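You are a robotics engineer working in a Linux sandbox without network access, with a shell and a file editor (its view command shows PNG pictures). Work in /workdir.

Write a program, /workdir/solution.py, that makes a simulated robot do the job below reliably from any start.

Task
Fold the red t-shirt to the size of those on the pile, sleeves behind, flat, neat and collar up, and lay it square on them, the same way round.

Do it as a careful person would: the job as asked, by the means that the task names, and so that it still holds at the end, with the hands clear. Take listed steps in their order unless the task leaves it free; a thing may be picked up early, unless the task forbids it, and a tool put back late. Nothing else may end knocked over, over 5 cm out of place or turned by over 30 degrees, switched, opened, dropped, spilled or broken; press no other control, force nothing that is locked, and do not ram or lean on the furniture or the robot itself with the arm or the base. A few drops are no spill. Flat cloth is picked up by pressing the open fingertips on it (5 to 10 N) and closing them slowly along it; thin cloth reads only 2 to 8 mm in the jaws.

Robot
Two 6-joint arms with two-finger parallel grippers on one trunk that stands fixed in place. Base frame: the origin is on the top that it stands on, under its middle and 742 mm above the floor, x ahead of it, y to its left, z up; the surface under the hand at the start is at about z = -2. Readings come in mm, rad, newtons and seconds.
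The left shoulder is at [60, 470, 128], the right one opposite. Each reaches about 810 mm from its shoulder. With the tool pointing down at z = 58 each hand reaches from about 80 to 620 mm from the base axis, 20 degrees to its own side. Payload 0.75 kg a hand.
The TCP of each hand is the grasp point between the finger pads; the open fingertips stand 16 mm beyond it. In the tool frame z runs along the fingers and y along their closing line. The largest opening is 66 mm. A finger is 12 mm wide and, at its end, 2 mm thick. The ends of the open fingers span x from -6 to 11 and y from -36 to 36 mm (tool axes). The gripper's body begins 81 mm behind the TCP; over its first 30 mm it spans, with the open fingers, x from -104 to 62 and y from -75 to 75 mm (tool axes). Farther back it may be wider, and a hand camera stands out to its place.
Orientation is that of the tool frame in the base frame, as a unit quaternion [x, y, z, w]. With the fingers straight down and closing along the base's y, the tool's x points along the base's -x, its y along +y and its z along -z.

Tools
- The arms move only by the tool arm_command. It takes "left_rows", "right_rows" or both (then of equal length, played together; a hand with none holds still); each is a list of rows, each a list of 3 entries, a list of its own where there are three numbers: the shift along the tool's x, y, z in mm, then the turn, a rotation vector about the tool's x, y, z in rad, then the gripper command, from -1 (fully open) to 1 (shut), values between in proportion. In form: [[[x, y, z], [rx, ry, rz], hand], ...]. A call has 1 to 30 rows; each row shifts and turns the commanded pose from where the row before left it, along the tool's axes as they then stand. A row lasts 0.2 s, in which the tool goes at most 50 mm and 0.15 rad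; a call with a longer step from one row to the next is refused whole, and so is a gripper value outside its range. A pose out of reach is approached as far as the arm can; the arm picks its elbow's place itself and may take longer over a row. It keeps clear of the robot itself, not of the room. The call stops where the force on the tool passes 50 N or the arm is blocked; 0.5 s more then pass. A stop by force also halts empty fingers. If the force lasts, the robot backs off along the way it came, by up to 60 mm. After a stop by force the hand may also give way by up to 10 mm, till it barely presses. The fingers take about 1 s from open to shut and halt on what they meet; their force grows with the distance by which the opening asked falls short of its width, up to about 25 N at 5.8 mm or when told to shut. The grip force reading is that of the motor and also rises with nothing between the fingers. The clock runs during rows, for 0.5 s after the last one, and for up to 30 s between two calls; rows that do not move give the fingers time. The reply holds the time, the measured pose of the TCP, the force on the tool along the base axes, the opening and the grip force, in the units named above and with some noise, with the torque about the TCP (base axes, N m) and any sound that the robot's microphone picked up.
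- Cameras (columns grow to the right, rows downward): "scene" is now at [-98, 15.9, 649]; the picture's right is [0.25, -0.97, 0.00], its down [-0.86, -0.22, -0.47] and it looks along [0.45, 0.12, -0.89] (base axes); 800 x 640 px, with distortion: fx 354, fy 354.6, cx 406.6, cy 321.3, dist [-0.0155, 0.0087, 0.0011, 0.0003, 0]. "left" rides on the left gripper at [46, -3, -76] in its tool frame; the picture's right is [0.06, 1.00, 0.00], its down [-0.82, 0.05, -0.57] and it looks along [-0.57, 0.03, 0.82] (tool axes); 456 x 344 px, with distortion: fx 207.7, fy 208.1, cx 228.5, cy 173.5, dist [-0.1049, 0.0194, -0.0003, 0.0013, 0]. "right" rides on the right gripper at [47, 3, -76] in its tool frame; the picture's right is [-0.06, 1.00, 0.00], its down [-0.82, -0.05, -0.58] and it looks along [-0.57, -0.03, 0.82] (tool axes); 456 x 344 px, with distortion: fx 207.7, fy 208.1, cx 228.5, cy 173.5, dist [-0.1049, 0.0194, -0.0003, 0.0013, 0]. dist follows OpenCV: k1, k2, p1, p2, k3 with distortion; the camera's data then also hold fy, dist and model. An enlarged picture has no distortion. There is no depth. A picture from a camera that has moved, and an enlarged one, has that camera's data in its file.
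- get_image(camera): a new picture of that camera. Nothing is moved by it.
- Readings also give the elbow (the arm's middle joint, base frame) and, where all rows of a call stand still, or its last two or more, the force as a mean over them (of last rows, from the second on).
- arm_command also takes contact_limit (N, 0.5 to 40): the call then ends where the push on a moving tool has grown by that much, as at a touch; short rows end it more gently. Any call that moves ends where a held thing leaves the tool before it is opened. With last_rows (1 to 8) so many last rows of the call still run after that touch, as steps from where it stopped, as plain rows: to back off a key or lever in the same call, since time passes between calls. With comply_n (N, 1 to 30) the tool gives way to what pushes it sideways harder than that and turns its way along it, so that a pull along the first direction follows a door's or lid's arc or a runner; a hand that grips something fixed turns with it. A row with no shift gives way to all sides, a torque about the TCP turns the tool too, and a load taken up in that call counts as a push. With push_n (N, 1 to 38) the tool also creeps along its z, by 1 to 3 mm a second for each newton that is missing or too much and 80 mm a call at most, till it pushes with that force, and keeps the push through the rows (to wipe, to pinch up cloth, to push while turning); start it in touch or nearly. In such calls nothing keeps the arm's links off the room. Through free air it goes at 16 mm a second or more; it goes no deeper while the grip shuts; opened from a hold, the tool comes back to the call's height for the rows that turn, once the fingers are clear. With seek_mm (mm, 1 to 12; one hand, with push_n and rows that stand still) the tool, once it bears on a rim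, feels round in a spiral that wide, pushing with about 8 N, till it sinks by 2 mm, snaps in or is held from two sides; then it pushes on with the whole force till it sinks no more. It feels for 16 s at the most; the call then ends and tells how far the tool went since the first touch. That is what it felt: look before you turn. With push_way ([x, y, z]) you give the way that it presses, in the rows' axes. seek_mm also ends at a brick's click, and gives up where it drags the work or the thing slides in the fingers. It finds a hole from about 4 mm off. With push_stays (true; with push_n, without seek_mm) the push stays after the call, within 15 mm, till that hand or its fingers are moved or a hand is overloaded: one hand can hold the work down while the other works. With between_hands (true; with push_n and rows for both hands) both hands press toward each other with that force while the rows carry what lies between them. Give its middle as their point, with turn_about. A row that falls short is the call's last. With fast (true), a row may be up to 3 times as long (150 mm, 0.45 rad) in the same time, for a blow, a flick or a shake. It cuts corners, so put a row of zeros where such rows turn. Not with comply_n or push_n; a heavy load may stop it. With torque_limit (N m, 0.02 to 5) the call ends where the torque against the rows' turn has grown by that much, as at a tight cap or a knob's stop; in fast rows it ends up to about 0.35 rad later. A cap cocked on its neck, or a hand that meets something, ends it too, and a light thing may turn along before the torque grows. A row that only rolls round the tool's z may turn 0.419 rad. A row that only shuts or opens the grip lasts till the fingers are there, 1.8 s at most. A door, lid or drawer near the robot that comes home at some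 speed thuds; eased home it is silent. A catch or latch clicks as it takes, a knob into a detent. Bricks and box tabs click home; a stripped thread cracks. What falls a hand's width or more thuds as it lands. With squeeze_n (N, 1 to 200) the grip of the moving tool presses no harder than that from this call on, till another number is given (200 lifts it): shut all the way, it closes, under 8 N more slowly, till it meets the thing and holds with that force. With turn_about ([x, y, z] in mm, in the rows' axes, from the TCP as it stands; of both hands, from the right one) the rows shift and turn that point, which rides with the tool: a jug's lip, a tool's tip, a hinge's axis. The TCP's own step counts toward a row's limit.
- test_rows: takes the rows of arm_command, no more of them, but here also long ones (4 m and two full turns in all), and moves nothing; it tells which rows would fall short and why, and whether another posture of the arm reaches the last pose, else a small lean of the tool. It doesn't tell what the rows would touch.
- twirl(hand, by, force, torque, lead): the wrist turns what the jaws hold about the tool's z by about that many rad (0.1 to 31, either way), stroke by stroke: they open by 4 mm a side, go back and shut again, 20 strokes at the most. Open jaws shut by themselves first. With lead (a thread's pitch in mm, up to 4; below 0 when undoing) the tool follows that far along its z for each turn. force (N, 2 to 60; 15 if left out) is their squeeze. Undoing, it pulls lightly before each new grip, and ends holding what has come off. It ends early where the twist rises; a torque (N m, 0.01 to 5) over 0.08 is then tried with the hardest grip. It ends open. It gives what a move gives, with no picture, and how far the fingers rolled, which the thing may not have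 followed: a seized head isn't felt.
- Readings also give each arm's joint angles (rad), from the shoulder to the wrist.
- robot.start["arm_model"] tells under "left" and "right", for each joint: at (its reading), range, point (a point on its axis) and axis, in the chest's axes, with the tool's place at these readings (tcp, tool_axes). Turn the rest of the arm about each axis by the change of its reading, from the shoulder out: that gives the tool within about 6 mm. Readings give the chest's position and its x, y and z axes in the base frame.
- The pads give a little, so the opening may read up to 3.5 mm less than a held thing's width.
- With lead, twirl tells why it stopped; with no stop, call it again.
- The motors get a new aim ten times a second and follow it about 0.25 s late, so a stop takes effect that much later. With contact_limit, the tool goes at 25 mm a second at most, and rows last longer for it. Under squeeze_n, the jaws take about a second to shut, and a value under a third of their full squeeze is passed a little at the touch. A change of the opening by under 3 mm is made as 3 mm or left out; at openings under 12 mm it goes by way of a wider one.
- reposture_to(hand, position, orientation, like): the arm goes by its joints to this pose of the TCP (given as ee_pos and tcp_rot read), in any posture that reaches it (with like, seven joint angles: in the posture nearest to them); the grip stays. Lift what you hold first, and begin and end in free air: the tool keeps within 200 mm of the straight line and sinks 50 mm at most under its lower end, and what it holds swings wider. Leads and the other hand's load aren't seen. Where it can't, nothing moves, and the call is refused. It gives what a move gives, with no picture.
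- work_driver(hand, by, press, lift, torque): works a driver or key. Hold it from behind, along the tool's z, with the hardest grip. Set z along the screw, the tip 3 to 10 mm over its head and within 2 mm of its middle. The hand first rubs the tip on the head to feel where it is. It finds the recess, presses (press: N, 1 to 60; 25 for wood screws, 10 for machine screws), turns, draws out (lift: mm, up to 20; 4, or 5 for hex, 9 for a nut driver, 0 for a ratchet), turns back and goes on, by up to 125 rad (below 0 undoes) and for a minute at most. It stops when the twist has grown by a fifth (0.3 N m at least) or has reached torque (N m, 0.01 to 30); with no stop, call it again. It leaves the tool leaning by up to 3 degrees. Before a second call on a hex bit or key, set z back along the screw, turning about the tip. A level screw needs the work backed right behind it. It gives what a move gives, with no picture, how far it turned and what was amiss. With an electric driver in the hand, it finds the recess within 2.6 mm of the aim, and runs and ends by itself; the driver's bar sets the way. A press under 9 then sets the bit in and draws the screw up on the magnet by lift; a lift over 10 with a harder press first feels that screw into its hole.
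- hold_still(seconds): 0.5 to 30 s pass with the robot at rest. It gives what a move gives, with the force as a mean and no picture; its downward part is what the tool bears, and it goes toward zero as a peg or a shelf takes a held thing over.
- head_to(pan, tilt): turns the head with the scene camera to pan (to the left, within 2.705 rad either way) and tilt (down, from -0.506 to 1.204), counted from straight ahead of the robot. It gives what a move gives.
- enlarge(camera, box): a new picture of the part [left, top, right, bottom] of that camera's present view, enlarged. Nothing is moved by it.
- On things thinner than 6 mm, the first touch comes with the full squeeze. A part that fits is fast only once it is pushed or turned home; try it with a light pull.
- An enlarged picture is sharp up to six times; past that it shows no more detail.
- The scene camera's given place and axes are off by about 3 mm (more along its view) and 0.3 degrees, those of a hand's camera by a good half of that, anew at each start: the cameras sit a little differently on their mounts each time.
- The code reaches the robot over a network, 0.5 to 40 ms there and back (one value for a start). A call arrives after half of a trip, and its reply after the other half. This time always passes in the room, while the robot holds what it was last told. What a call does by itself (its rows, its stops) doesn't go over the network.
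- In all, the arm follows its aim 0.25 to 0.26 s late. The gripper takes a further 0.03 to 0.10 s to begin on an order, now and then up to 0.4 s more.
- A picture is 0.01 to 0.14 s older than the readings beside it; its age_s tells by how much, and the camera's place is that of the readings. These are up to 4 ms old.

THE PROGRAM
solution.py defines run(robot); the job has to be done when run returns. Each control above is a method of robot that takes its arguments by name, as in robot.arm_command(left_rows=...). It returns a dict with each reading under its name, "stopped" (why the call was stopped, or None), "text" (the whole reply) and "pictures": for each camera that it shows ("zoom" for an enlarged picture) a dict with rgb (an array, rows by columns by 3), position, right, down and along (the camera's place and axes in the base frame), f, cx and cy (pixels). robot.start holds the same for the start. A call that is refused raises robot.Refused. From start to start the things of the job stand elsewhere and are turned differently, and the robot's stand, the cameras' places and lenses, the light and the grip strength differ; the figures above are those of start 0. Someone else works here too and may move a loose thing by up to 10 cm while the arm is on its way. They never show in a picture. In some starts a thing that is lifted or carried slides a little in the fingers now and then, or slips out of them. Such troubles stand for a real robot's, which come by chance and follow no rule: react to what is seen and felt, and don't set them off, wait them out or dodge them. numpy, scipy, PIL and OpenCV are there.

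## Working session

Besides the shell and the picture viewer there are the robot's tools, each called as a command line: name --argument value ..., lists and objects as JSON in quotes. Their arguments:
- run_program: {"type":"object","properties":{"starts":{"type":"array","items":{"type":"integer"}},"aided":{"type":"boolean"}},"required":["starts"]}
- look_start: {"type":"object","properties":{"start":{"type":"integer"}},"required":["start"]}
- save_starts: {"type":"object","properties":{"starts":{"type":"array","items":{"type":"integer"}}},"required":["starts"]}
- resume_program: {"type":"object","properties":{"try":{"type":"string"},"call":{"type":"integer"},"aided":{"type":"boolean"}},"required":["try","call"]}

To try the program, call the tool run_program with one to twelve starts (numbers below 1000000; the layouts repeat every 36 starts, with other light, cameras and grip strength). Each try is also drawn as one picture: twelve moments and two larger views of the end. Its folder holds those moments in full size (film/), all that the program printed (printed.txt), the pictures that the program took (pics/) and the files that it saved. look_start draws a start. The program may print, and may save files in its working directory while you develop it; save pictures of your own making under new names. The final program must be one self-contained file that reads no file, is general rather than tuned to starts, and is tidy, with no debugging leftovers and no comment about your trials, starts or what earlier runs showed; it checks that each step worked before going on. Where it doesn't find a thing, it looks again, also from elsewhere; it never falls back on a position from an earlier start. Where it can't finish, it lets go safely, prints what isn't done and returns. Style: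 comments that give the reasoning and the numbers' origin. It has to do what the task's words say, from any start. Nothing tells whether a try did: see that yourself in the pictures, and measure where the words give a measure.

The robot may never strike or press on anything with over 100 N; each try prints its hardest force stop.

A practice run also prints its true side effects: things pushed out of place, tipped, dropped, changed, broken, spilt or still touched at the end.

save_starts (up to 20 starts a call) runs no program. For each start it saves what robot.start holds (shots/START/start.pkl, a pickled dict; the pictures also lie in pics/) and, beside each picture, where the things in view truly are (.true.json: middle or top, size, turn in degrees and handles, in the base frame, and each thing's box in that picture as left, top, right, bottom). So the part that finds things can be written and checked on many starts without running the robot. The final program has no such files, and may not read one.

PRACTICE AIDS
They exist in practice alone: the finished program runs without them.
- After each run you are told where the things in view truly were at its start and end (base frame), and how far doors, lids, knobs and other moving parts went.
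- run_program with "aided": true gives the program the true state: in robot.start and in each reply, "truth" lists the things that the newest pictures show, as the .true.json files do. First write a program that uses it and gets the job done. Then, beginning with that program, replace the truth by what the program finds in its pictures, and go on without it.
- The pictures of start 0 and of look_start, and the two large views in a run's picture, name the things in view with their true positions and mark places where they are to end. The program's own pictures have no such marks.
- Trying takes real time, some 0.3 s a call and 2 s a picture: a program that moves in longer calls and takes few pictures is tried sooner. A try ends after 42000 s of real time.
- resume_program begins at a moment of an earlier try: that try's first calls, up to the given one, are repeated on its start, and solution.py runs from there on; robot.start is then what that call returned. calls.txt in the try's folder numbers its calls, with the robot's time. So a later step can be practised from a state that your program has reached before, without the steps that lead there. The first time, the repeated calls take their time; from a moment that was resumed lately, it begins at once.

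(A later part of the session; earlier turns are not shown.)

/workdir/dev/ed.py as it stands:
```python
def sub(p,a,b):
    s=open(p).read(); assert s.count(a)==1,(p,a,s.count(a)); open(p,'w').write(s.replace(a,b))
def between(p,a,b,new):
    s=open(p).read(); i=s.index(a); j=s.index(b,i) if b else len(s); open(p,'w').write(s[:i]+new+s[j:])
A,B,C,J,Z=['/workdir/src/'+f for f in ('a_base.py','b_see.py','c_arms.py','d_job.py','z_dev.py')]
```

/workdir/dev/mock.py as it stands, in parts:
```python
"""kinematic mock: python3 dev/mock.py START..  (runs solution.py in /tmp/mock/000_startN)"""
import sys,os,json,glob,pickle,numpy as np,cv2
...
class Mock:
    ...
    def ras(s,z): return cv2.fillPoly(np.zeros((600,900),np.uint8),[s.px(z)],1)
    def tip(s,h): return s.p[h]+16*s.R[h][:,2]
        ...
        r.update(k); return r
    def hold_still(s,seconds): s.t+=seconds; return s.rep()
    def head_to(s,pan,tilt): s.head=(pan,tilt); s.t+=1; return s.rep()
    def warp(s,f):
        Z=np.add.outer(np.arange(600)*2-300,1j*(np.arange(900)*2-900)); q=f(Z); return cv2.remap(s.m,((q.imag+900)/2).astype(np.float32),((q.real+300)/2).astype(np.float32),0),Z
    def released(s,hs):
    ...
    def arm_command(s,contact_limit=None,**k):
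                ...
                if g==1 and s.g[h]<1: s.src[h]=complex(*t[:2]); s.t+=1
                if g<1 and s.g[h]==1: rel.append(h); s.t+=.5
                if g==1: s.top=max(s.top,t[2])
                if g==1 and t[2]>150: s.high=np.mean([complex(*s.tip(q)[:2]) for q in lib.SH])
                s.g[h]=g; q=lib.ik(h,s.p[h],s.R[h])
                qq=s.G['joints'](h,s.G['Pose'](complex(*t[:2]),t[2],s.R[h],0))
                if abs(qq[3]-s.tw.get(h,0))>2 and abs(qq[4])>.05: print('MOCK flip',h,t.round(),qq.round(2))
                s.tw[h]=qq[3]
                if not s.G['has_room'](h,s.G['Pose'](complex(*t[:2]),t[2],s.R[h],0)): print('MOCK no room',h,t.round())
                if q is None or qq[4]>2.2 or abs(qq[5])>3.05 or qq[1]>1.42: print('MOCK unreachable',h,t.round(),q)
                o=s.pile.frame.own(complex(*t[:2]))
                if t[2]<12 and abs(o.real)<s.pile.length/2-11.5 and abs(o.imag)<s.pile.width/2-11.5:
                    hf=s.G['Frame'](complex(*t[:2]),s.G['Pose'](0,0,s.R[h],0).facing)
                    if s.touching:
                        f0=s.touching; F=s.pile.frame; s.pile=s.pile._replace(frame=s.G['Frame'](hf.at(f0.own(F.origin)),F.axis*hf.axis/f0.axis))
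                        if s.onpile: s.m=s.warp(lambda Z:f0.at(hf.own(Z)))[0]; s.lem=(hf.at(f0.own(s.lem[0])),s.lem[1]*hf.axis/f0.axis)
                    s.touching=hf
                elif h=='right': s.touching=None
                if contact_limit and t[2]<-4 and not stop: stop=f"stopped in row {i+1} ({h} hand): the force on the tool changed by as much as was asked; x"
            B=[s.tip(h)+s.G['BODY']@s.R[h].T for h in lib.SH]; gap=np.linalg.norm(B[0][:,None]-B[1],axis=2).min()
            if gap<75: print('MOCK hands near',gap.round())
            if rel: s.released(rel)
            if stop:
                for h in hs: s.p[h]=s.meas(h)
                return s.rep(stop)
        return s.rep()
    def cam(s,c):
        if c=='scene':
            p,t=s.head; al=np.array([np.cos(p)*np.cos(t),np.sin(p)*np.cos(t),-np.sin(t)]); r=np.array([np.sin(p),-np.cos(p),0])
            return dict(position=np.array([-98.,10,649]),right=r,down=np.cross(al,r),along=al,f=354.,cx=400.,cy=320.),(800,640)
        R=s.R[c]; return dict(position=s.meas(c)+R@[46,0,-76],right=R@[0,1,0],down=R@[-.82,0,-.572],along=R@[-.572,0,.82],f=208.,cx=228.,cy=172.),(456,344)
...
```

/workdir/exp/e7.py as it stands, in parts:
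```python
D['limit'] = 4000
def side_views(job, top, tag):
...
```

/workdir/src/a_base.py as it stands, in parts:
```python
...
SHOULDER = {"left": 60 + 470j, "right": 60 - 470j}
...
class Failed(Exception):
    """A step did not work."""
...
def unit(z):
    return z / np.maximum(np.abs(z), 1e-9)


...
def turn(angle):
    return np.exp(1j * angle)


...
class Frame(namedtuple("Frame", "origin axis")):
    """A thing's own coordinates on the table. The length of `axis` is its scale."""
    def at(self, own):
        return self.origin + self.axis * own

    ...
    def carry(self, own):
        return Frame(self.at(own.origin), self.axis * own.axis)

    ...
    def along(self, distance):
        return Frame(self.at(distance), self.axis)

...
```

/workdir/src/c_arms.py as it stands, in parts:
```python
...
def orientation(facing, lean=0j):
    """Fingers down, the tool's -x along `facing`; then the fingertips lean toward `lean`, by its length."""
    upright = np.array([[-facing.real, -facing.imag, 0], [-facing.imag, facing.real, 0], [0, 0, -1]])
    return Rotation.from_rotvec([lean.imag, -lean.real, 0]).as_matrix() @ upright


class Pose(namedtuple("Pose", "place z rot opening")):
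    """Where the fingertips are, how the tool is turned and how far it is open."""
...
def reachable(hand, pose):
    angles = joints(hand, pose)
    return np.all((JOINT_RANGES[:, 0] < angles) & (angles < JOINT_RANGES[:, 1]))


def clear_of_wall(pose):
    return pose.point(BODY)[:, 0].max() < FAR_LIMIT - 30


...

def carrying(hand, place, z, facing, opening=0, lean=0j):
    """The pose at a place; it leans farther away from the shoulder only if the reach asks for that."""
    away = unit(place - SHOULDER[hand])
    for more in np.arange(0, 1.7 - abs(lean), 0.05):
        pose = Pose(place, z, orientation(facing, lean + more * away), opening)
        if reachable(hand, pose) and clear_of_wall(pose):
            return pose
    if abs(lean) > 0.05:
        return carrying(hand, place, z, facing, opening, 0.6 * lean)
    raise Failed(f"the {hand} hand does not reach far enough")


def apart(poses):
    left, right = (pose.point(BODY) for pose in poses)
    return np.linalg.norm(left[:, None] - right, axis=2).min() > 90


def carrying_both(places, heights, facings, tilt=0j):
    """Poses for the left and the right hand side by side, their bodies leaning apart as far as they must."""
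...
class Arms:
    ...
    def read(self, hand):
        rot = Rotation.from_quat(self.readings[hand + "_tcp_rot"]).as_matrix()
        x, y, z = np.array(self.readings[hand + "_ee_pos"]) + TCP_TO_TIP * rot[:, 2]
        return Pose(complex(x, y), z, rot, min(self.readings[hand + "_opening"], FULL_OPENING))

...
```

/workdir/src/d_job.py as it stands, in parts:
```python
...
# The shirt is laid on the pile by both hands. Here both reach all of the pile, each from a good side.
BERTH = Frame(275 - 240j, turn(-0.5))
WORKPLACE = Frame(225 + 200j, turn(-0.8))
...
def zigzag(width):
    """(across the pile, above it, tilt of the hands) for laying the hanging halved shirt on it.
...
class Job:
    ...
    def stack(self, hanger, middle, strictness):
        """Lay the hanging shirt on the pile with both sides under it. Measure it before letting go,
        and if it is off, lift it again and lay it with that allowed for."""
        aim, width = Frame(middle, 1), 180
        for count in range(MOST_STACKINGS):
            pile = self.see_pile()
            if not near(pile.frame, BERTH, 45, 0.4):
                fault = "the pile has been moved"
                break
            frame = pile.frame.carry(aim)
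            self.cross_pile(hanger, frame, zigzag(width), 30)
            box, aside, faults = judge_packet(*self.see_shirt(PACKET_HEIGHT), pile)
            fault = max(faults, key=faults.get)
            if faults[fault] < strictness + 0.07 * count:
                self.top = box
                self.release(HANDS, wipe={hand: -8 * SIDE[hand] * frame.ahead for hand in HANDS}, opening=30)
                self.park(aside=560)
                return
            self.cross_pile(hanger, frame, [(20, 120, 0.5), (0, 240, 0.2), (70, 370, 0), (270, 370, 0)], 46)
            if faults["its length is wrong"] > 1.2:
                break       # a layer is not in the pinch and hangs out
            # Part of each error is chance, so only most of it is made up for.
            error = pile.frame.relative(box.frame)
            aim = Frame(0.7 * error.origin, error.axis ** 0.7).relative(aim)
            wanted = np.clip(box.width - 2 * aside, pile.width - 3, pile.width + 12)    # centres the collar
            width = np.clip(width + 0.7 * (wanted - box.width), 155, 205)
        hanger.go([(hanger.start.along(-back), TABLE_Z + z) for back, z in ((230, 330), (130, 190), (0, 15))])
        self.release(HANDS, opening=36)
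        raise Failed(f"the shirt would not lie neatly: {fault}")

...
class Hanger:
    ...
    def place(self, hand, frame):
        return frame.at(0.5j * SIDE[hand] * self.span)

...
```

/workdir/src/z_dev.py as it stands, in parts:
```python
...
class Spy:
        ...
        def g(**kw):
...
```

```bash
cd /workdir && tail -12 dev/mock.py | cut -c1-260; python3 - <<'E'
exec(open('dev/ed.py').read())
M='dev/mock.py'
sub(M,"if not s.G['has_room'](h","if t[2]<120 and not s.G['has_room'](h")
sub(M,"    def hold_still(s,seconds)","""    def held(s):
        P=[s.tip(h) for h in lib.SH]; mid=complex(*np.mean(P,0)[:2])
        if min(s.g.values())==1 and s.top>330 and P[0][2]>300: s.m*=0
        if min(s.g.values())==1 and s.top>330 and P[0][2]<70 and abs(mid-s.pile.frame.origin)<130:
            t=s.top; s.released(list(lib.SH)); s.top=t
            if os.environ.get('BAD'): s.m=s.warp(lambda Z:Z+float(os.environ['BAD'])*np.exp(1j*np.random.rand()*6.28))[0]
    def hold_still(s,seconds)""")
sub(M,"    def cam(s,c):\n","    def cam(s,c):\n        if s.top<440: s.held()\n")
sub(M,"if contact_limit and t[2]<-4 and not stop","if contact_limit and t[2]<(42 if s.onpile and abs(o)<80 else -4) and not stop")
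sub(M,"        s.top=0\n    def arm","        elif s.top>440: s.m=s.ras(mid+np.array([10+150j,-300+100j,-300-100j,10-150j])); s.lem=None; s.onpile=False\n        s.top=0\n    def arm")
sub(J,'''            if faults["its length is wrong"] > 1.2:
''','''            if faults["its length is wrong"] > 1.2 or faults[fault] > 2.5:
''')
E
sed -i '$d' dev/mock.py; tail -3 dev/mock.py | cut -c1-200
```

```text
        for m,z,col in((tub,-4,(80,140,200)),(tub,66,(80,140,200)),(s.ras(F.at(np.array([k,k.conjugate(),-k,-k.conjugate()]))),22,(90,140,85)),(s.ras(F.at(np.array([50+40j,62+40j,62-40j,50-40j]))),32,(60,100,55)),(s.m,52 if s.onpile else 0,(190,70,50)))+(tuple
            P=c['position']+d*((z-c['position'][2])/np.minimum(d[...,2:],-1e-3)); im[cv2.remap(m,((P[...,1]+900)/2).astype(np.float32),((P[...,0]+300)/2).astype(np.float32),0)>0]=col
        return dict(c,rgb=im)
    def get_image(s,camera): return s.rep(pictures={camera:s.render(*s.cam(camera))})
    def enlarge(s,camera,box):
        c,size=s.cam(camera); z=min(size[0]/(box[2]-box[0]),size[1]/(box[3]-box[1]))
        c.update(f=c['f']*z,cx=(c['cx']-(box[0]+box[2])/2)*z+400,cy=(c['cy']-(box[1]+box[3])/2)*z+320); return s.rep(pictures={'zoom':s.render(c,(800,640))})
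out=sys.stdout
for n in map(int,sys.argv[1:]):
    d=f'/tmp/mock/000_start{n}'; os.system(f'rm -rf {d}; mkdir -p {d}'); os.chdir(d); G={}; exec(compile(open('/workdir/solution.py').read(),'solution.py','exec'),G)
    m=Mock(n,G); G['run'](m); sys.stdout.flush(); sys.stdout=out; print(n,'sim time',round(m.t),flush=True)
    os.system("test -f log.txt && grep -v -E '^(#|LOOK|PINCH|PILE|TOP|  sight|  slack)' log.txt | uniq | head -30")
for n in map(int,sys.argv[1:]):
    d=f'/tmp/mock/000_start{n}'; os.system(f'rm -rf {d}; mkdir -p {d}'); os.chdir(d); G={}; exec(compile(open('/workdir/solution.py').read(),'solution.py','exec'),G)
    m=Mock(n,G); G['run'](m); sys.stdout.flush(); sys.stdout=out; print(n,'sim time',round(m.t),flush=True)
```

```bash
cd /workdir && cat > dev/mk.sh <<'E'
#!/bin/bash
# mock runs in parallel, short summary
for s in "$@"; do timeout 500 python3 /workdir/dev/mock.py $s >/dev/null & done; wait
for s in "$@"; do echo -n "== $s: "; grep -vE "^(#|LOOK|PINCH|PILE|FLAT|HALF|HANG|  sight|  slack|    )" /tmp/mock/000_start$s/log.txt | sed -E 's/^DO (\S+).*/\1/; s/^PUSH.*/push/; s/^PACK (\S*) .*/[\1]/; s/lay_by_//' | cut -c1-110 | uniq | head -${N:-30} | tr '\n' ' '; echo; done
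E
nproc; ./mk.sh exp/e7.py; bash dev/mk.sh 0 1 20 31; grep PACK /tmp/mock/000_start0/log.txt | cut -c1-100; BAD=30 N=45 bash dev/mk.sh 0 8; cat dev/t_push.py | head -40
```

```text
2
1531 solution.py
== 0: push corners hem halve [P1] [P2] [P3] [P0] [rel] [free] return_pile push [free] The red t-shirt lies folded on the pile. 
== 1: push corners hem halve [P2] [P3] [P4] [P0] [rel] [free] return_pile push [free] The red t-shirt lies folded on the pile. 
== 20: corners drag corners drag corners drag corners drag corners drag corners drag corners drag corners drag corners drag corners drag Attempt 1 failed: the shirt would not lie flat. take_off corners drag corners drag corners drag corners drag 
== 31: corners hem push halve [P4] [P1] [P2] [P0] [rel] [free] return_pile push [free] The red t-shirt lies folded on the pile. 
PACK P1 t07 (-16,-6) -0 220x182 col -0 L16 W2 E73 B0 J6 S4 C0 V23 None None
PACK P2 t08 (-16,-6) -0 220x182 col -0 L16 W2 E73 B0 J6 S4 C0 V23 None None
PACK P3 t09 (-16,-6) -0 220x182 col -0 L16 W2 E73 B0 J6 S4 C0 V23 None None
PACK P0 t10 (-16,-5) -0 220x183 col 0 L16 W2 E73 B0 J7 S4 C0 V23 None None
PACK P0 t11 (-5,-2) -0 218x183 col 0 L23 W0 E32 B0 J5 S3 C0 V23 None None
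PACK rel t12 (-5,-2) -0 218x183 col 0 L23 W0 E32 B0 J5 S3 C0 V23 None None
PACK free t13 (-5,-2) -0 218x183 col 0 L23 W0 E32 B0 J5 S3 C0 V23 None None
PACK free t17 (-5,-2) -0 223x185 col -0 L3 W10 E23 B0 J36 S27 C0 V23 None None
== 0: push corners hem halve [P1] [P2] [P3] [P0] Attempt 1 failed: the shirt would not lie neatly: the pile has been moved. take_off corners hem halve [P0] Attempt 2 failed: the shirt would not lie neatly: its edges are off the pile's. take_off corners hem halve [P0] Attempt 3 failed: the shirt would not lie neatly: the pile has been moved. take_off corners hem halve [P0] [rel] [free] return_pile push [free] The red t-shirt lies folded on the pile. 
== 8: push corners hem halve [P1] [P2] [P3] [P0] Attempt 1 failed: the shirt would not lie neatly: the pile has been moved. take_off corners hem halve [P0] Attempt 2 failed: the shirt would not lie neatly: the pile has been moved. take_off corners hem halve [P0] Attempt 3 failed: the shirt would not lie neatly: the pile has been moved. take_off corners hem halve [P0] [rel] [free] return_pile push [free] The red t-shirt lies folded on the pile. 
import pickle,glob,numpy as np,sys,time
exec(''.join(open(f).read() for f in sorted(glob.glob('/workdir/src/[a-y]_*.py'))).replace("            return poses\n    return None\n\n\n# ---","            return poses+[1+(i!=k)]\n    return None\n\n\n# ---"))
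L=pickle.load(open('/workdir/dev/lay.pkl','rb'))
def d(p): return 'NONE' if p is None else f'{p[-1]} ({p[0].place.real:4.0f},{p[0].place.imag:4.0f})->({p[-3].place.real:4.0f},{p[-3].place.imag:4.0f}) f{np.degrees(np.angle(p[0].facing)):4.0f}>{np.degrees(np.angle(p[-2].facing)):4.0f} l{p[0].lean:.2f}'
for n,o,a,l,w,t,h in sorted(L,key=lambda r:np.angle(r[2])):
    b=Box(Frame(o,a),l,w); ob=cKDTree(xy(np.r_[Outline(h,5).filled(),ROBOT_FEET])); feet=cKDTree(xy(ROBOT_FEET)); t0=time.time()
    p=plan_slide(b,BERTH,12,ob); q=plan_slide(b._replace(frame=BERTH),b.frame,15,feet)
    print(f'{n:2d} ({o.real:.0f},{o.imag:.0f}) {np.degrees(np.angle(a)):3.0f}', d(p), '' if p else d(plan_slide(b,BERTH,12,feet)), '| back', d(q), f'{time.time()-t0:.1f}s')
```

```bash
cd /workdir && python3 dev/t_push.py | grep -E "NONE|l0.[12]" | cut -c1-170; python3 - <<'E'
import glob
exec(''.join(open(f).read() for f in sorted(glob.glob('/workdir/src/[a-y]_*.py'))))
for r in (0,22,36,50,65):
  bad=0;n=0;lean=0
  for a in np.arange(8)*np.pi/4:
    for t in (-.25,0,.25):
      f=Frame(BERTH.origin+r*turn(a),BERTH.axis*turn(t)).along(-18); n+=1
      try:
        for ac,h,tilt in zigzag(190)+[(270,370,0),(70,370,0)]:
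          g=f.carry(Frame(1j*ac,1j)); p=carrying_both([g.at(90j),g.at(-90j)],[40+h]*2,[-g.axis,g.axis],-tilt*g.axis); lean=max(lean,p[0].lean)
      except Failed: bad+=1
  print(r,bad,n,round(lean,2))
E
```

```text
20 (325,-407) -38 NONE 2 ( 264,-512)->( 354,-380) f  52>  59 l0.35 | back 2 ( 156,-169)->( 298,-253) f -29> -29 l0.55 1.5s
31 (337,-535) -28 NONE 2 ( 292,-645)->( 381,-421) f  62>  61 l0.55 | back 2 ( 159,-166)->( 327,-274) f -29> -28 l0.55 1.1s
33 (430,-429)   8 NONE 2 ( 470,-545)->( 382,-356) f  98>  80 l0.55 | back 2 ( 154,-173)->( 338,-297) f -29> -10 l0.55 1.1s
30 (289,-338)  11 NONE 2 ( 301,-459)->( 258,-285) f 101>  81 l0.55 | back 2 ( 157,-169)->( 241,-219) f -29> -29 l0.55 0.8s
0 0 24 1.38
22 2 24 1.6
36 3 24 1.48
50 3 24 1.57
65 4 24 1.62
```

```bash
cd /workdir && python3 - <<'E'
exec(open('dev/ed.py').read())
between(C,"def carrying(","def apart(",'''def carrying(hand, place, z, facing, opening=0, lean=0j):
    """The pose at a place. If the reach asks for that, it leans away from the shoulder, and at last falls a little short."""
    away = unit(place - SHOULDER[hand])
    for short, kept in product((0, 10, 20, 35), lean * np.array([1, 0.6, 0.3, 0])):
        for more in np.arange(0, 1.55 - abs(kept), 0.05):
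            pose = Pose(place - short * away, z, orientation(facing, kept + more * away), opening)
            if reachable(hand, pose) and clear_of_wall(pose):
                return pose
    raise Failed(f"the {hand} hand does not reach far enough")


''')
sub(J,"BERTH = Frame(275 - 240j","BERTH = Frame(275 - 230j")
E
sed -i "s/D\['limit'\] = 4000/D['limit'] = 3300/" exp/e7.py; ./mk.sh exp/e7.py; bash dev/mk.sh 2 5;  bash dev/mk.sh 7 10
```

```text
1530 solution.py
== 2: push corners MOCK no room right [ 88.  59. -12.] MOCK no room right [89. 59. 23.] hem halve [P3] [P4] [P1] [P0] [rel] [free] return_pile push [free] The red t-shirt lies folded on the pile. 
== 5: push corners MOCK no room left [557.  34.  25.] MOCK no room left [557.  34.  11.] MOCK no room left [557.  34.  -3.] MOCK no room left [557.  34. -16.] hem halve [P2] [P3] [P4] [P0] [rel] [free] return_pile push [free] The red t-shirt lies folded on the pile. 
== 7: push corners hem halve [P4] [P1] [P2] [P0] [rel] [free] return_pile push [free] The red t-shirt lies folded on the pile. 
== 10: push corners hem halve [P3] [P4] [P1] [P0] [rel] [free] return_pile push [free] The red t-shirt lies folded on the pile. 
```

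run_program --starts '[1,2,4,5,7,9,10,11,12,14,15,31]' --aided true

```text
start 1: the program ran to its end; ended at 251 s after 205 calls; force stops 0; side effects: yd pile was pushed out of place; yd pile was pushed out of place; picture: runs/036_start1/film.png
truly, at the start (base frame, mm): red t-shirt middle [306.0, 163.0, 20.0], its own corners (two of the hem, then the upper outer ends) [[304.0, 181.0, -5.0], [267.0, 126.0, -5.0], [244.0, 90.0, -1.0], [343.0, 254.0, -5.0]], the middle of its top edge [203.0, 112.0, -5.0], 24% lying open; folded green t-shirt middle [168.0, -260.0, 24.0]; folded blue t-shirt middle [176.0, -256.0, 4.0]
truly, at the end (base frame, mm): red t-shirt middle [384.0, 112.0, -1.0], its own corners (two of the hem, then the upper outer ends) [[146.0, 239.0, -4.0], [187.0, -60.0, 4.0], [512.0, -102.0, 0.0], [442.0, 228.0, -5.0]], the middle of its top edge [579.0, 143.0, -4.0], 90% lying open; folded green t-shirt middle [277.0, -236.0, 23.0]; folded blue t-shirt middle [284.0, -233.0, 4.0]; blue washing tub middle [537.0, 610.0, 29.0], turned -9.0 degrees

start 2: the program ran to its end; ended at 366 s after 297 calls; force stops 0; side effects: yd pile was pushed out of place; yd pile was pushed out of place; picture: runs/036_start2/film.png
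truly, at the start (base frame, mm): red t-shirt middle [217.0, 54.0, 24.0], its own corners (two of the hem, then the upper outer ends) [[228.0, 69.0, 0.0], [164.0, 54.0, 0.0], [123.0, 44.0, 4.0], [307.0, 94.0, 0.0]], the middle of its top edge [107.0, 88.0, 0.0], 23% lying open; blue washing tub middle [531.0, 521.0, 34.0], turned -17.0 degrees; folded green t-shirt middle [182.0, -225.0, 28.0]; folded blue t-shirt middle [190.0, -222.0, 9.0]
truly, at the end (base frame, mm): red t-shirt middle [278.0, 155.0, 11.0], its own corners (two of the hem, then the upper outer ends) [[395.0, 176.0, 0.0], [303.0, 77.0, 2.0], [185.0, 25.0, 0.0], [354.0, 169.0, 0.0]], the middle of its top edge [376.0, 87.0, 2.0], 45% lying open; blue washing tub middle [531.0, 521.0, 34.0], turned -17.0 degrees; folded green t-shirt middle [255.0, -239.0, 27.0]; folded blue t-shirt middle [262.0, -237.0, 8.0]

start 4: the program ran to its end; ended at 297 s after 235 calls; force stops 0; side effects: yd pile was pushed out of place; yd pile was pushed out of place; picture: runs/036_start4/film.png
truly, at the start (base frame, mm): red t-shirt middle [405.0, 105.0, 18.0], its own corners (two of the hem, then the upper outer ends) [[409.0, 123.0, -7.0], [357.0, 82.0, -6.0], [324.0, 55.0, -2.0], [468.0, 181.0, -7.0]], the middle of its top edge [291.0, 88.0, -6.0], 24% lying open; folded green t-shirt middle [328.0, -272.0, 22.0]; folded blue t-shirt middle [334.0, -267.0, 2.0]
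truly, at the end (base frame, mm): red t-shirt middle [432.0, 83.0, -1.0], its own corners (two of the hem, then the upper outer ends) [[246.0, -93.0, -6.0], [264.0, 205.0, -6.0], [572.0, 248.0, 10.0], [483.0, -66.0, 17.0]], the middle of its top edge [439.0, 105.0, -2.0], 66% lying open; folded green t-shirt middle [264.0, -251.0, 22.0]; folded blue t-shirt middle [271.0, -248.0, 2.0]; blue washing tub middle [630.0, 526.0, 27.0], turned -10.0 degrees

start 5: the program ran to its end; ended at 306 s after 226 calls; force stops 0; side effects: yd pile was pushed out of place; yd pile was pushed out of place; picture: runs/036_start5/film.png
truly, at the start (base frame, mm): red t-shirt middle [417.0, 3.0, 22.0], its own corners (two of the hem, then the upper outer ends) [[430.0, 17.0, -2.0], [364.0, 11.0, -2.0], [322.0, 7.0, 2.0], [512.0, 31.0, -3.0]], the middle of its top edge [313.0, 53.0, -2.0], 24% lying open; folded green t-shirt middle [446.0, -407.0, 26.0]; folded blue t-shirt middle [454.0, -406.0, 6.0]
truly, at the end (base frame, mm): red t-shirt middle [381.0, 131.0, 3.0], its own corners (two of the hem, then the upper outer ends) [[446.0, 378.0, 20.0], [277.0, 148.0, 10.0], [503.0, -111.0, 9.0], [197.0, 243.0, -1.0]], the middle of its top edge [292.0, 2.0, -2.0], 61% lying open; folded green t-shirt middle [281.0, -237.0, 26.0]; folded blue t-shirt middle [288.0, -235.0, 6.0]

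start 7: the program ran to its end; ended at 299 s after 243 calls; force stops 0; side effects: yd pile was pushed out of place; picture: runs/036_start7/film.png
truly, at the start (base frame, mm): red t-shirt middle [239.0, 70.0, 16.0], its own corners (two of the hem, then the upper outer ends) [[241.0, 89.0, -8.0], [193.0, 43.0, -8.0], [163.0, 13.0, -4.0], [295.0, 152.0, -9.0]], the middle of its top edge [127.0, 43.0, -8.0], 24% lying open; folded green t-shirt middle [302.0, -283.0, 20.0]; folded blue t-shirt middle [302.0, -274.0, 0.0]; blue washing tub middle [461.0, 469.0, 26.0], turned -6.0 degrees
truly, at the end (base frame, mm): red t-shirt middle [282.0, 164.0, 2.0], its own corners (two of the hem, then the upper outer ends) [[424.0, 157.0, -6.0], [284.0, 70.0, -8.0], [158.0, 29.0, -8.0], [337.0, 175.0, -8.0]], the middle of its top edge [379.0, 106.0, -6.0], 40% lying open; blue washing tub middle [461.0, 469.0, 26.0], turned -6.0 degrees; folded green t-shirt middle [263.0, -242.0, 20.0]; folded blue t-shirt middle [270.0, -240.0, 0.0]

start 9: the program ran to its end; ended at 272 s after 192 calls; force stops 0; side effects: yd pile was pushed out of place; yd pile was pushed out of place; picture: runs/036_start9/film.png
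truly, at the start (base frame, mm): red t-shirt middle [322.0, 54.0, 20.0], its own corners (two of the hem, then the upper outer ends) [[330.0, 71.0, -5.0], [270.0, 42.0, -5.0], [232.0, 24.0, -1.0], [402.0, 113.0, -5.0]], the middle of its top edge [208.0, 64.0, -5.0], 24% lying open; folded green t-shirt middle [385.0, -195.0, 24.0]; folded blue t-shirt middle [388.0, -187.0, 4.0]; blue washing tub middle [521.0, 553.0, 29.0], turned -10.0 degrees
truly, at the end (base frame, mm): red t-shirt middle [393.0, 57.0, 9.0], its own corners (two of the hem, then the upper outer ends) [[201.0, 148.0, 1.0], [424.0, -6.0, -5.0], [580.0, -41.0, 2.0], [241.0, 162.0, 13.0]], the middle of its top edge [390.0, 89.0, 6.0], 34% lying open; blue washing tub middle [521.0, 553.0, 29.0], turned -10.0 degrees; folded green t-shirt middle [273.0, -230.0, 24.0]; folded blue t-shirt middle [281.0, -228.0, 4.0]

start 10: the program ran to its end; ended at 282 s after 230 calls; force stops 0; side effects: yd pile was pushed out of place; yd pile was pushed out of place; picture: runs/036_start10/film.png
truly, at the start (base frame, mm): red t-shirt middle [269.0, 110.0, 22.0], its own corners (two of the hem, then the upper outer ends) [[275.0, 128.0, -2.0], [219.0, 92.0, -2.0], [184.0, 68.0, 2.0], [340.0, 180.0, -2.0]], the middle of its top edge [155.0, 104.0, -2.0], 24% lying open; folded green t-shirt middle [361.0, -219.0, 26.0]; folded blue t-shirt middle [365.0, -211.0, 7.0]; blue washing tub middle [504.0, 533.0, 32.0], turned -10.0 degrees
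truly, at the end (base frame, mm): red t-shirt middle [282.0, 152.0, 8.0], its own corners (two of the hem, then the upper outer ends) [[392.0, 158.0, -2.0], [303.0, 105.0, -2.0], [193.0, 6.0, -2.0], [336.0, 157.0, -2.0]], the middle of its top edge [393.0, 92.0, 0.0], 45% lying open; blue washing tub middle [504.0, 533.0, 32.0], turned -10.0 degrees; folded green t-shirt middle [284.0, -226.0, 24.0]; folded blue t-shirt middle [291.0, -225.0, 6.0]

start 11: the program ran to its end; ended at 477 s after 368 calls; force stops 0; side effects: none; picture: runs/036_start11/film.png
truly, at the start (base frame, mm): red t-shirt middle [290.0, 65.0, 18.0], its own corners (two of the hem, then the upper outer ends) [[294.0, 84.0, -7.0], [242.0, 42.0, -6.0], [209.0, 16.0, -2.0], [354.0, 141.0, -7.0]], the middle of its top edge [176.0, 49.0, -6.0], 24% lying open; folded green t-shirt middle [203.0, -258.0, 22.0]; folded blue t-shirt middle [211.0, -254.0, 2.0]; blue washing tub middle [517.0, 478.0, 27.0], turned -10.0 degrees
truly, at the end (base frame, mm): red t-shirt middle [186.0, -254.0, 44.0], its own corners (two of the hem, then the upper outer ends) [[298.0, -246.0, 34.0], [229.0, -206.0, 34.0], [189.0, -196.0, 32.0], [221.0, -292.0, 46.0]], the middle of its top edge [299.0, -308.0, 34.0], 27% lying open; blue washing tub middle [517.0, 478.0, 27.0], turned -10.0 degrees; folded green t-shirt middle [198.0, -263.0, 20.0]; folded blue t-shirt middle [204.0, -261.0, 2.0]

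start 12: the program ran to its end; ended at 313 s after 235 calls; force stops 0; side effects: yd pile was pushed out of place; yd pile was pushed out of place; picture: runs/036_start12/film.png
truly, at the start (base frame, mm): red t-shirt middle [244.0, 178.0, 20.0], its own corners (two of the hem, then the upper outer ends) [[251.0, 195.0, -4.0], [193.0, 164.0, -4.0], [156.0, 143.0, 0.0], [320.0, 241.0, -5.0]], the middle of its top edge [129.0, 182.0, -4.0], 24% lying open; folded green t-shirt middle [370.0, -252.0, 24.0]; folded blue t-shirt middle [373.0, -244.0, 4.0]; blue washing tub middle [469.0, 632.0, 30.0], turned -4.0 degrees
truly, at the end (base frame, mm): red t-shirt middle [417.0, 107.0, 7.0], its own corners (two of the hem, then the upper outer ends) [[380.0, 89.0, -4.0], [479.0, 225.0, 22.0], [281.0, 257.0, -4.0], [482.0, -32.0, -4.0]], the middle of its top edge [300.0, 41.0, 5.0], 51% lying open; folded green t-shirt middle [273.0, -230.0, 24.0]; folded blue t-shirt middle [280.0, -227.0, 4.0]; blue washing tub middle [469.0, 632.0, 30.0], turned -4.0 degrees

start 14: the program ran to its end; ended at 488 s after 367 calls; force stops 0; side effects: none; picture: runs/036_start14/film.png
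truly, at the start (base frame, mm): red t-shirt middle [193.0, 150.0, 19.0], its own corners (two of the hem, then the upper outer ends) [[205.0, 165.0, -6.0], [139.0, 151.0, -6.0], [98.0, 142.0, -2.0], [284.0, 189.0, -6.0]], the middle of its top edge [84.0, 187.0, -6.0], 24% lying open; folded green t-shirt middle [242.0, -192.0, 23.0]; folded blue t-shirt middle [249.0, -188.0, 3.0]; blue washing tub middle [444.0, 598.0, 28.0], turned -8.0 degrees
truly, at the end (base frame, mm): red t-shirt middle [218.0, -196.0, 43.0], its own corners (two of the hem, then the upper outer ends) [[306.0, -208.0, 35.0], [263.0, -171.0, 34.0], [237.0, -155.0, 33.0], [251.0, -203.0, 38.0]], the middle of its top edge [335.0, -224.0, 35.0], 29% lying open; blue washing tub middle [444.0, 598.0, 28.0], turned -8.0 degrees

start 15: the program ran to its end; ended at 294 s after 228 calls; force stops 0; side effects: yd pile was pushed out of place; yd pile was pushed out of place; picture: runs/036_start15/film.png
truly, at the start (base frame, mm): red t-shirt middle [221.0, 42.0, 25.0], its own corners (two of the hem, then the upper outer ends) [[234.0, 56.0, 0.0], [168.0, 45.0, 1.0], [126.0, 37.0, 5.0], [314.0, 77.0, 0.0]], the middle of its top edge [114.0, 82.0, 1.0], 24% lying open; blue washing tub middle [458.0, 554.0, 34.0], turned -8.0 degrees; folded green t-shirt middle [213.0, -263.0, 29.0]; folded blue t-shirt middle [219.0, -258.0, 9.0]
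truly, at the end (base frame, mm): red t-shirt middle [366.0, 109.0, 4.0], its own corners (two of the hem, then the upper outer ends) [[163.0, 280.0, 6.0], [132.0, -25.0, 3.0], [416.0, -54.0, 0.0], [481.0, 265.0, 8.0]], the middle of its top edge [560.0, 82.0, 1.0], 92% lying open; blue washing tub middle [458.0, 554.0, 34.0], turned -8.0 degrees; folded green t-shirt middle [270.0, -225.0, 29.0]; folded blue t-shirt middle [277.0, -222.0, 9.0]

start 31: the program ran to its end; ended at 277 s after 209 calls; force stops 0; side effects: none; picture: runs/036_start31/film.png
truly, at the start (base frame, mm): red t-shirt middle [393.0, -136.0, 20.0], its own corners (two of the hem, then the upper outer ends) [[398.0, -118.0, -4.0], [344.0, -158.0, -4.0], [311.0, -184.0, 0.0], [459.0, -63.0, -4.0]], the middle of its top edge [279.0, -149.0, -4.0], 24% lying open; folded green t-shirt middle [344.0, -530.0, 24.0]; folded blue t-shirt middle [352.0, -527.0, 5.0]
truly, at the end (base frame, mm): red t-shirt middle [371.0, 46.0, 5.0], its own corners (two of the hem, then the upper outer ends) [[576.0, -77.0, 22.0], [404.0, 139.0, 8.0], [218.0, 185.0, 13.0], [324.0, -98.0, -4.0]], the middle of its top edge [220.0, 67.0, -4.0], 58% lying open; folded green t-shirt middle [344.0, -530.0, 24.0]; folded blue t-shirt middle [352.0, -527.0, 5.0]
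```

```bash
cd /workdir; cat > dev/sum.sh <<'E'
#!/bin/bash
for d in $(ls -d /workdir/runs/$1_start* | sort -V); do echo -n "== ${d##*start}: "; grep -vE "^(#|LOOK|PINCH|PILE|FLAT|HANG|  sight|  slack|    |  File|Traceback|$)" $d/log.txt | sed -E 's/^DO (\S+).*/\1/; s/^PUSH.*/push/; s/^PACK (\S*) .*/[\1]/; s/lay_by_//; s/^HALF.*hem-sh (.*)/H\1/; s/the shirt would not lie neatly: //; s/Attempt (.) failed:/A\1!/' | cut -c1-${2:-110} | tr '\n' ' '; echo; done
E
bash dev/sum.sh 036; for d in $(ls -d runs/036_start* | sort -V); do echo "== ${d##*start}"; grep -E "^(HALF|HANG|PACK)" $d/log.txt | tr -d "'" | cut -c1-190; done
```

```text
== 1: push push corners hem halve H5 [P2] [P3] [P4] [P0] [P0] A1! its length is wrong. take_off corners halve TimeoutError 
== 2: push push push push push push corners drag corners corners hem halve H1 [P3] [P4] [P1] [P0] [P0] [P0] [P0] A1! something sticks out. take_off TimeoutError 
== 4: push corners hem turn_round hem turn_round Trying again: the right hand does not reach far enough. hem Trying again: the fingers did not get hold of the cloth. corners Trying again: the fingers did not get hold of the cloth. corners corners TimeoutError 
== 5: push push corners hem Trying again: the fingers did not get hold of the cloth. hem Trying again: the fingers did not get hold of the cloth. hem turn_round corners Trying again: left hand out of reach, approached as far as the arm can: row 11 (row 11: joint 6 at its end (1  While letting go: left hand out of reach, approached as far as the arm can: row 2 (row 2: joint 6 at its end ( A1! left hand out of reach, approached as far as the arm can: row 2 (row 2: joint 6 at its end (1 is at the sh take_off corners corners TimeoutError 
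== 7: push push corners corners corners hem halve H4 [P4] [P1] [P2] [P0] [P0] [P0] [P0] A1! something sticks out. take_off TimeoutError 
== 9: push push corners hem turn_round hem Trying again: the fingers did not get hold of the cloth. hem Trying again: the fingers did not get hold of the cloth. corners Trying again: left hand out of reach, approached as far as the arm can: row 10 (row 10: joint 6 at its end (1  While letting go: left hand out of reach, approached as far as the arm can: row 1 (row 1: joint 6 at its end ( A1! left hand out of reach, approached as far as the arm can: row 1 (row 1: joint 6 at its end (1 is at the sh take_off TimeoutError 
== 10: push push corners corners hem halve H-1 [P3] [P4] [P1] [P0] [P0] [P0] [P0] A1! its length is wrong. take_off TimeoutError 
== 11: push push corners hem turn_round corners corners hem corners hem halve H-3 [P4] [P1] [P2] [P0] [P0] [P0] [rel] [free] return_pile push push [free] The red t-shirt lies folded on the pile. 
== 12: push push corners hem Trying again: the fingers did not get hold of the cloth. hem corners hem turn_round Trying again: the right hand does not reach far enough. hem Trying again: the cloth slipped out of the fingers. corners corners TimeoutError 
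== 14: push push corners hem turn_round corners Trying again: left hand out of reach, approached as far as the arm can: row 12 (row 12: joint 6 at its end (1  While letting go: left hand out of reach, approached as far as the arm can: row 2 (row 2: joint 6 at its end ( A1! left hand out of reach, approached as far as the arm can: row 1 (row 1: joint 6 at its end (1 is at the sh take_off corners hem corners hem halve H-1 [P3] [P4] [P1] [P0] [P0] [P0] [P0] [rel] [free] return_pile push [free] The red t-shirt lies folded on the pile. 
== 15: push push corners hem Trying again: the fingers did not get hold of the cloth. hem corners corners corners corners hem halve TimeoutError 
== 31: corners hem turn_round hem Trying again: the cloth slipped out of the fingers. hem turn_round Trying again: the right hand does not reach far enough. hem turn_round Trying again: the right hand does not reach far enough. corners TimeoutError 
== 1
HALF (-19,-2) 1 (59,1) [(195,150)-3, (180,-157)-2, (85,-194)-5, (114,210)-5, (214,-17)0] collar (226,-3) hem-sh 5
HANG [(-98,92)392 o2.2, (-102,-88)379 o2.8] [(-90,-91)348, (-77,-35)137, (-189,37)72, (-44,-30)290, (-151,-97)285]
PACK P2 t08 (4,-2) -0 234x172 col 4 L52 W19 E41 B0 J71 S54 C16 V54 | mean 19 top 62 (75,49)40 (41,22)38 (-33,1)34 (19,9)65 (110,-5)52 green (-1,-1)
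PACK P3 t09 (-8,-7) -16 238x150 col 10 L67 W108 E221 B40 J267 S190 C40 V38 | mean 18 top 59 (75,53)39 (21,37)36 (-62,32)34 (27,3)56 (107,-24)52 green (-1,-1)
PACK P4 t10 (-1,-14) -7 244x197 col 4 L89 W80 E151 B0 J66 S65 C16 V27 | mean 16 top 47 (75,47)41 (33,-3)37 (-41,-6)34 (25,-19)54 (100,-17)65 green (-1,-1)
PACK P0 t11 (6,-9) -4 247x184 col 8 L103 W29 E99 B0 J70 S66 C32 V45 | mean 17 top 51 (67,46)36 (45,10)36 (-42,2)34 (30,-18)55 (108,-11)67 green (-1,-2)
PACK P0 t12 (5,-5) -2 253x178 col -0 L125 W6 E95 B0 J79 S86 C0 V36 | mean 17 top 51 (62,50)37 (36,32)36 (-50,7)34 (29,-14)53 (109,-2)68 green (-1,-2)
== 2
HALF (-15,6) 3 (56,-2) [(195,155)0, (199,-144)5, (84,-180)0, (104,202)0, (210,-11)5] collar (225,-8) hem-sh 1
HANG [(-98,83)396 o3.6, (-99,-83)377 o2.9] [(-90,-77)353, (-107,-20)139, (-139,91)73, (-42,-31)307, (-145,-68)271]
PACK P3 t14 (-27,-2) -15 211x161 col -10 L14 W100 E214 B116 J200 S95 C40 V61 | mean 12 top 46 (60,48)46 (36,38)41 (-46,68)40 (14,35)50 (72,-32)59 green (3,0)
PACK P4 t15 (-33,-4) -13 225x203 col -8 L41 W71 E231 B101 J65 S47 C32 V39 | mean 9 top 44 (56,41)49 (24,2)41 (-60,36)39 (8,7)55 (69,-24)49 green (4,1)
PACK P1 t16 (-38,4) -12 238x192 col -8 L94 W25 E267 B88 J125 S74 C32 V35 | mean 9 top 44 (59,41)47 (8,26)41 (-80,74)36 (4,6)57 (66,-25)54 green (3,1)
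PACK P0 t17 (-33,6) -9 233x182 col 14 L80 W11 E223 B66 J38 S63 C56 V51 | mean 10 top 41 (66,44)48 (24,42)39 (-57,76)36 (12,-17)56 (71,-18)42 green (4,0)
PACK P0 t18 (-9,-5) -0 227x182 col 0 L46 W10 E60 B0 J111 S44 C0 V53 | mean 11 top 40 (62,48)47 (36,39)39 (-47,63)37 (37,-17)58 (94,-9)41 green (4,0)
PACK P0 t19 (-1,3) 3 230x171 col 12 L53 W57 E65 B40 J126 S45 C48 V56 | mean 12 top 40 (74,49)38 (54,39)39 (-35,83)36 (47,-17)55 (105,-1)41 green (3,1)
PACK P0 t20 (3,-1) -1 222x179 col -0 L22 W25 E31 B0 J167 S28 C0 V51 | mean 12 top 40 (77,44)38 (50,38)39 (-29,72)37 (45,-23)59 (106,-7)42 green (3,1)
== 4
== 5
== 7
HALF (-23,3) 1 (58,-7) [(201,147)-5, (195,-161)-2, (94,-175)-8, (120,149)-6, (212,-10)-4] collar (227,-7) hem-sh 4
HANG [(-98,84)393 o3.6, (-99,-81)383 o3.6] [(-79,-93)382, (-103,-27)129, (-141,56)72, (-55,-23)356, (-135,-86)288]
PACK P4 t10 (-24,-6) -11 216x199 col 26 L56 W75 E205 B98 J55 S71 C104 V39 | mean 11 top 47 (81,64)37 (28,-9)33 (-28,-10)31 (3,-19)36 (81,-5)42 green (7,1)
PACK P1 t11 (-24,-4) -8 219x185 col 12 L43 W20 E173 B85 J120 S85 C48 V28 | mean 11 top 49 (82,66)39 (14,25)32 (-74,39)30 (16,-26)40 (80,-3)44 green (7,1)
PACK P2 t12 (-25,-1) -7 229x180 col 8 L1 W0 E151 B40 J58 S90 C32 V28 | mean 10 top 48 (82,66)36 (19,28)32 (-70,49)29 (13,-18)40 (83,-4)46 green (7,1)
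PACK P0 t13 (-24,0) -4 226x171 col 10 L14 W40 E130 B58 J60 S85 C40 V43 | mean 12 top 47 (83,65)39 (34,35)31 (-56,53)29 (19,-34)44 (87,6)35 green (8,1)
PACK P0 t14 (-1,1) 1 217x170 col 16 L47 W43 E31 B0 J111 S75 C64 V37 | mean 13 top 48 (95,74)41 (53,29)31 (-35,50)30 (40,-29)41 (103,20)35 green (8,1)
PACK P0 t15 (-1,0) 1 224x170 col 12 L21 W45 E30 B0 J88 S75 C48 V43 | mean 12 top 48 (97,72)43 (54,26)32 (-35,50)30 (39,-30)42 (103,16)35 green (8,1)
PACK P0 t16 (1,2) 1 219x170 col 10 L41 W44 E36 B0 J123 S59 C40 V43 | mean 12 top 47 (98,71)41 (58,24)32 (-28,53)30 (39,-32)43 (104,18)35 green (8,1)
== 9
== 10
HALF (-14,1) 1 (63,5) [(199,157)-2, (196,-157)0, (116,-178)-2, (103,158)1, (219,-6)0] collar (232,3) hem-sh -1
HANG [(-100,92)394 o3.2, (-98,-90)389 o2.4] [(-93,-91)339, (-102,-46)132, (-157,39)67, (-67,-3)314, (-139,-99)289]
PACK P3 t09 (-16,-19) -8 215x162 col 26 L40 W106 E189 B0 J132 S151 C104 V43 | mean 14 top 42 (67,34)42 (39,35)38 (-26,50)38 (-21,-9)53 (81,-21)40 green (-1,3)
PACK P4 t10 (-20,-17) -5 242x201 col 16 L68 W50 E150 B36 J40 S76 C64 V42 | mean 10 top 47 (64,36)48 (25,-7)39 (-44,19)39 (6,-44)49 (85,-7)50 green (-1,4)
PACK P1 t11 (-20,-12) -2 237x182 col -6 L51 W24 E120 B30 J84 S67 C24 V48 | mean 12 top 48 (62,34)48 (9,31)39 (-69,47)35 (5,-40)47 (85,-4)44 green (-1,4)
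PACK P0 t12 (-16,-7) -0 233x172 col 4 L29 W61 E79 B31 J81 S28 C16 V39 | mean 12 top 50 (60,35)41 (24,31)38 (-36,58)37 (6,-42)50 (89,7)42 green (-1,3)
PACK P0 t13 (-7,-3) 1 239x171 col 8 L45 W64 E60 B0 J73 S42 C32 V46 | mean 13 top 51 (74,42)43 (33,35)38 (-22,62)36 (24,-28)50 (98,18)41 green (-1,3)
PACK P0 t14 (-8,-0) 1 256x180 col -2 L113 W28 E92 B0 J66 S44 C8 V39 | mean 11 top 50 (84,48)43 (27,35)38 (-19,54)36 (24,-35)48 (106,18)44 green (-0,3)
PACK P0 t15 (-4,-0) 1 261x182 col 6 L131 W20 E88 B0 J81 S42 C24 V48 | mean 11 top 52 (93,48)47 (23,35)38 (-19,54)36 (29,-34)48 (112,18)44 green (-0,3)
== 11
HALF (-27,-2) 1 (59,2) [(198,149)2, (189,-160)-6, (111,-171)-7, (102,197)3, (220,-6)-6] collar (228,-0) hem-sh -3
HANG [(-98,89)391 o3.2, (-95,-87)378 o1.7] [(-96,-87)354, (-94,-15)121, (-151,60)71, (-67,-8)282, (-133,-88)282]
PACK P4 t14 (-35,-10) -10 223x192 col 16 L3 W57 E209 B107 J114 S37 C64 V40 | mean 13 top 48 (64,46)50 (2,15)34 (-48,-4)32 (-14,-27)55 (70,-21)44 green (5,-1)
PACK P1 t15 (-46,-2) -8 238x180 col 14 L63 W8 E262 B127 J69 S82 C56 V42 | mean 10 top 41 (63,48)48 (-24,44)33 (-77,38)29 (-14,-23)56 (64,-17)41 green (5,-1)
PACK P2 t16 (-47,-0) -9 244x180 col 16 L86 W7 E281 B104 J73 S86 C64 V58 | mean 9 top 41 (61,44)47 (-36,58)33 (-81,55)27 (-13,-22)56 (67,-17)44 green (5,-1)
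PACK P0 t17 (-39,-2) -6 239x173 col -8 L61 W21 E218 B85 J90 S61 C32 V44 | mean 11 top 41 (62,44)47 (-16,60)34 (-61,57)30 (-12,-30)58 (71,-18)44 green (5,-0)
PACK P0 t18 (-15,0) -4 235x181 col 22 L42 W12 E103 B0 J37 S71 C88 V49 | mean 12 top 45 (86,56)41 (6,45)33 (-36,51)31 (19,-23)54 (101,-2)35 green (6,-1)
PACK P0 t19 (-5,2) -2 227x167 col -6 L11 W43 E46 B0 J56 S60 C24 V52 | mean 14 top 54 (93,56)43 (16,65)34 (-25,61)31 (36,-18)49 (110,0)35 green (6,-1)
PACK rel t20 (-4,2) -3 226x174 col 16 L7 W14 E36 B0 J58 S48 C64 V54 | mean 14 top 52 (92,51)37 (16,62)34 (-24,59)32 (36,-20)48 (111,-3)34 green (6,-2)
PACK free t21 (-5,2) -1 228x174 col 2 L15 W17 E30 B0 J61 S40 C8 V54 | mean 11 top 42 (94,48)34 (16,62)33 (-24,59)32 (36,-22)46 (115,-11)34 green (6,-2)
PACK free t25 (-5,2) -1 228x174 col -8 L16 W17 E31 B0 J49 S43 C32 V48 | mean 11 top 42 (93,46)34 (15,62)34 (-26,59)32 (34,-22)46 (113,-13)34 green (3,-2)
== 12
== 14
HALF (-20,-2) -1 (59,-7) [(204,152)-5, (183,-158)-3, (99,-176)-6, (117,164)-6, (216,-10)-5] collar (228,-11) hem-sh -1
HANG [(-100,83)393 o3.5, (-95,-87)385 o2.2] [(-85,-72)317, (-47,-21)152, (-130,19)67, (-44,0)260, (-120,-91)300]
PACK P3 t15 (-30,5) -7 215x146 col 6 L36 W131 E175 B102 J113 S156 C24 V54 | mean 15 top 43 (53,11)47 (27,60)35 (-10,59)33 (-0,25)46 (82,-10)45 green (11,0)
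PACK P4 t16 (-36,-9) -5 241x197 col 10 L72 W73 E210 B13 J78 S51 C40 V37 | mean 9 top 41 (54,9)35 (7,9)35 (-29,17)34 (-18,-30)47 (90,-1)43 green (11,0)
PACK P1 t17 (-38,-1) -4 243x181 col 2 L80 W9 E217 B66 J82 S82 C8 V42 | mean 12 top 43 (51,8)40 (2,40)35 (-37,58)33 (-13,-14)39 (82,7)36 green (11,0)
PACK P0 t18 (-34,0) -6 238x179 col 2 L58 W1 E200 B46 J77 S66 C8 V53 | mean 12 top 43 (53,11)38 (2,42)39 (-21,54)34 (2,6)39 (84,1)42 green (11,0)
PACK P0 t19 (-5,-4) -1 234x176 col 18 L36 W13 E47 B0 J80 S70 C72 V51 | mean 14 top 43 (79,13)36 (26,45)38 (3,52)34 (27,1)40 (111,6)42 green (12,-1)
PACK P0 t20 (-4,5) -2 232x163 col 28 L31 W64 E67 B0 J121 S37 C112 V59 | mean 15 top 42 (84,15)36 (42,49)35 (6,57)34 (33,-3)43 (114,13)40 green (11,-0)
PACK P0 t21 (-5,-6) 0 237x182 col 18 L51 W14 E45 B0 J81 S67 C72 V52 | mean 13 top 42 (87,15)35 (35,36)34 (3,44)34 (34,0)41 (115,15)39 green (12,-1)
PACK rel t22 (-6,-6) -0 235x186 col 12 L44 W27 E46 B0 J81 S61 C48 V61 | mean 12 top 37 (88,14)35 (34,35)35 (4,42)34 (34,-1)41 (116,13)35 green (12,-1)
PACK free t23 (-7,-6) 1 237x187 col 14 L51 W30 E56 B0 J84 S62 C56 V53 | mean 10 top 32 (87,14)35 (34,35)34 (4,42)32 (33,1)38 (119,8)35 green (12,-1)
PACK free t26 (-7,-6) 1 232x187 col 26 L30 W33 E48 B0 J77 S53 C104 V63 | mean 10 top 33 (87,13)35 (34,34)34 (4,41)33 (33,-0)38 (119,7)35 None
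== 15
== 31
```

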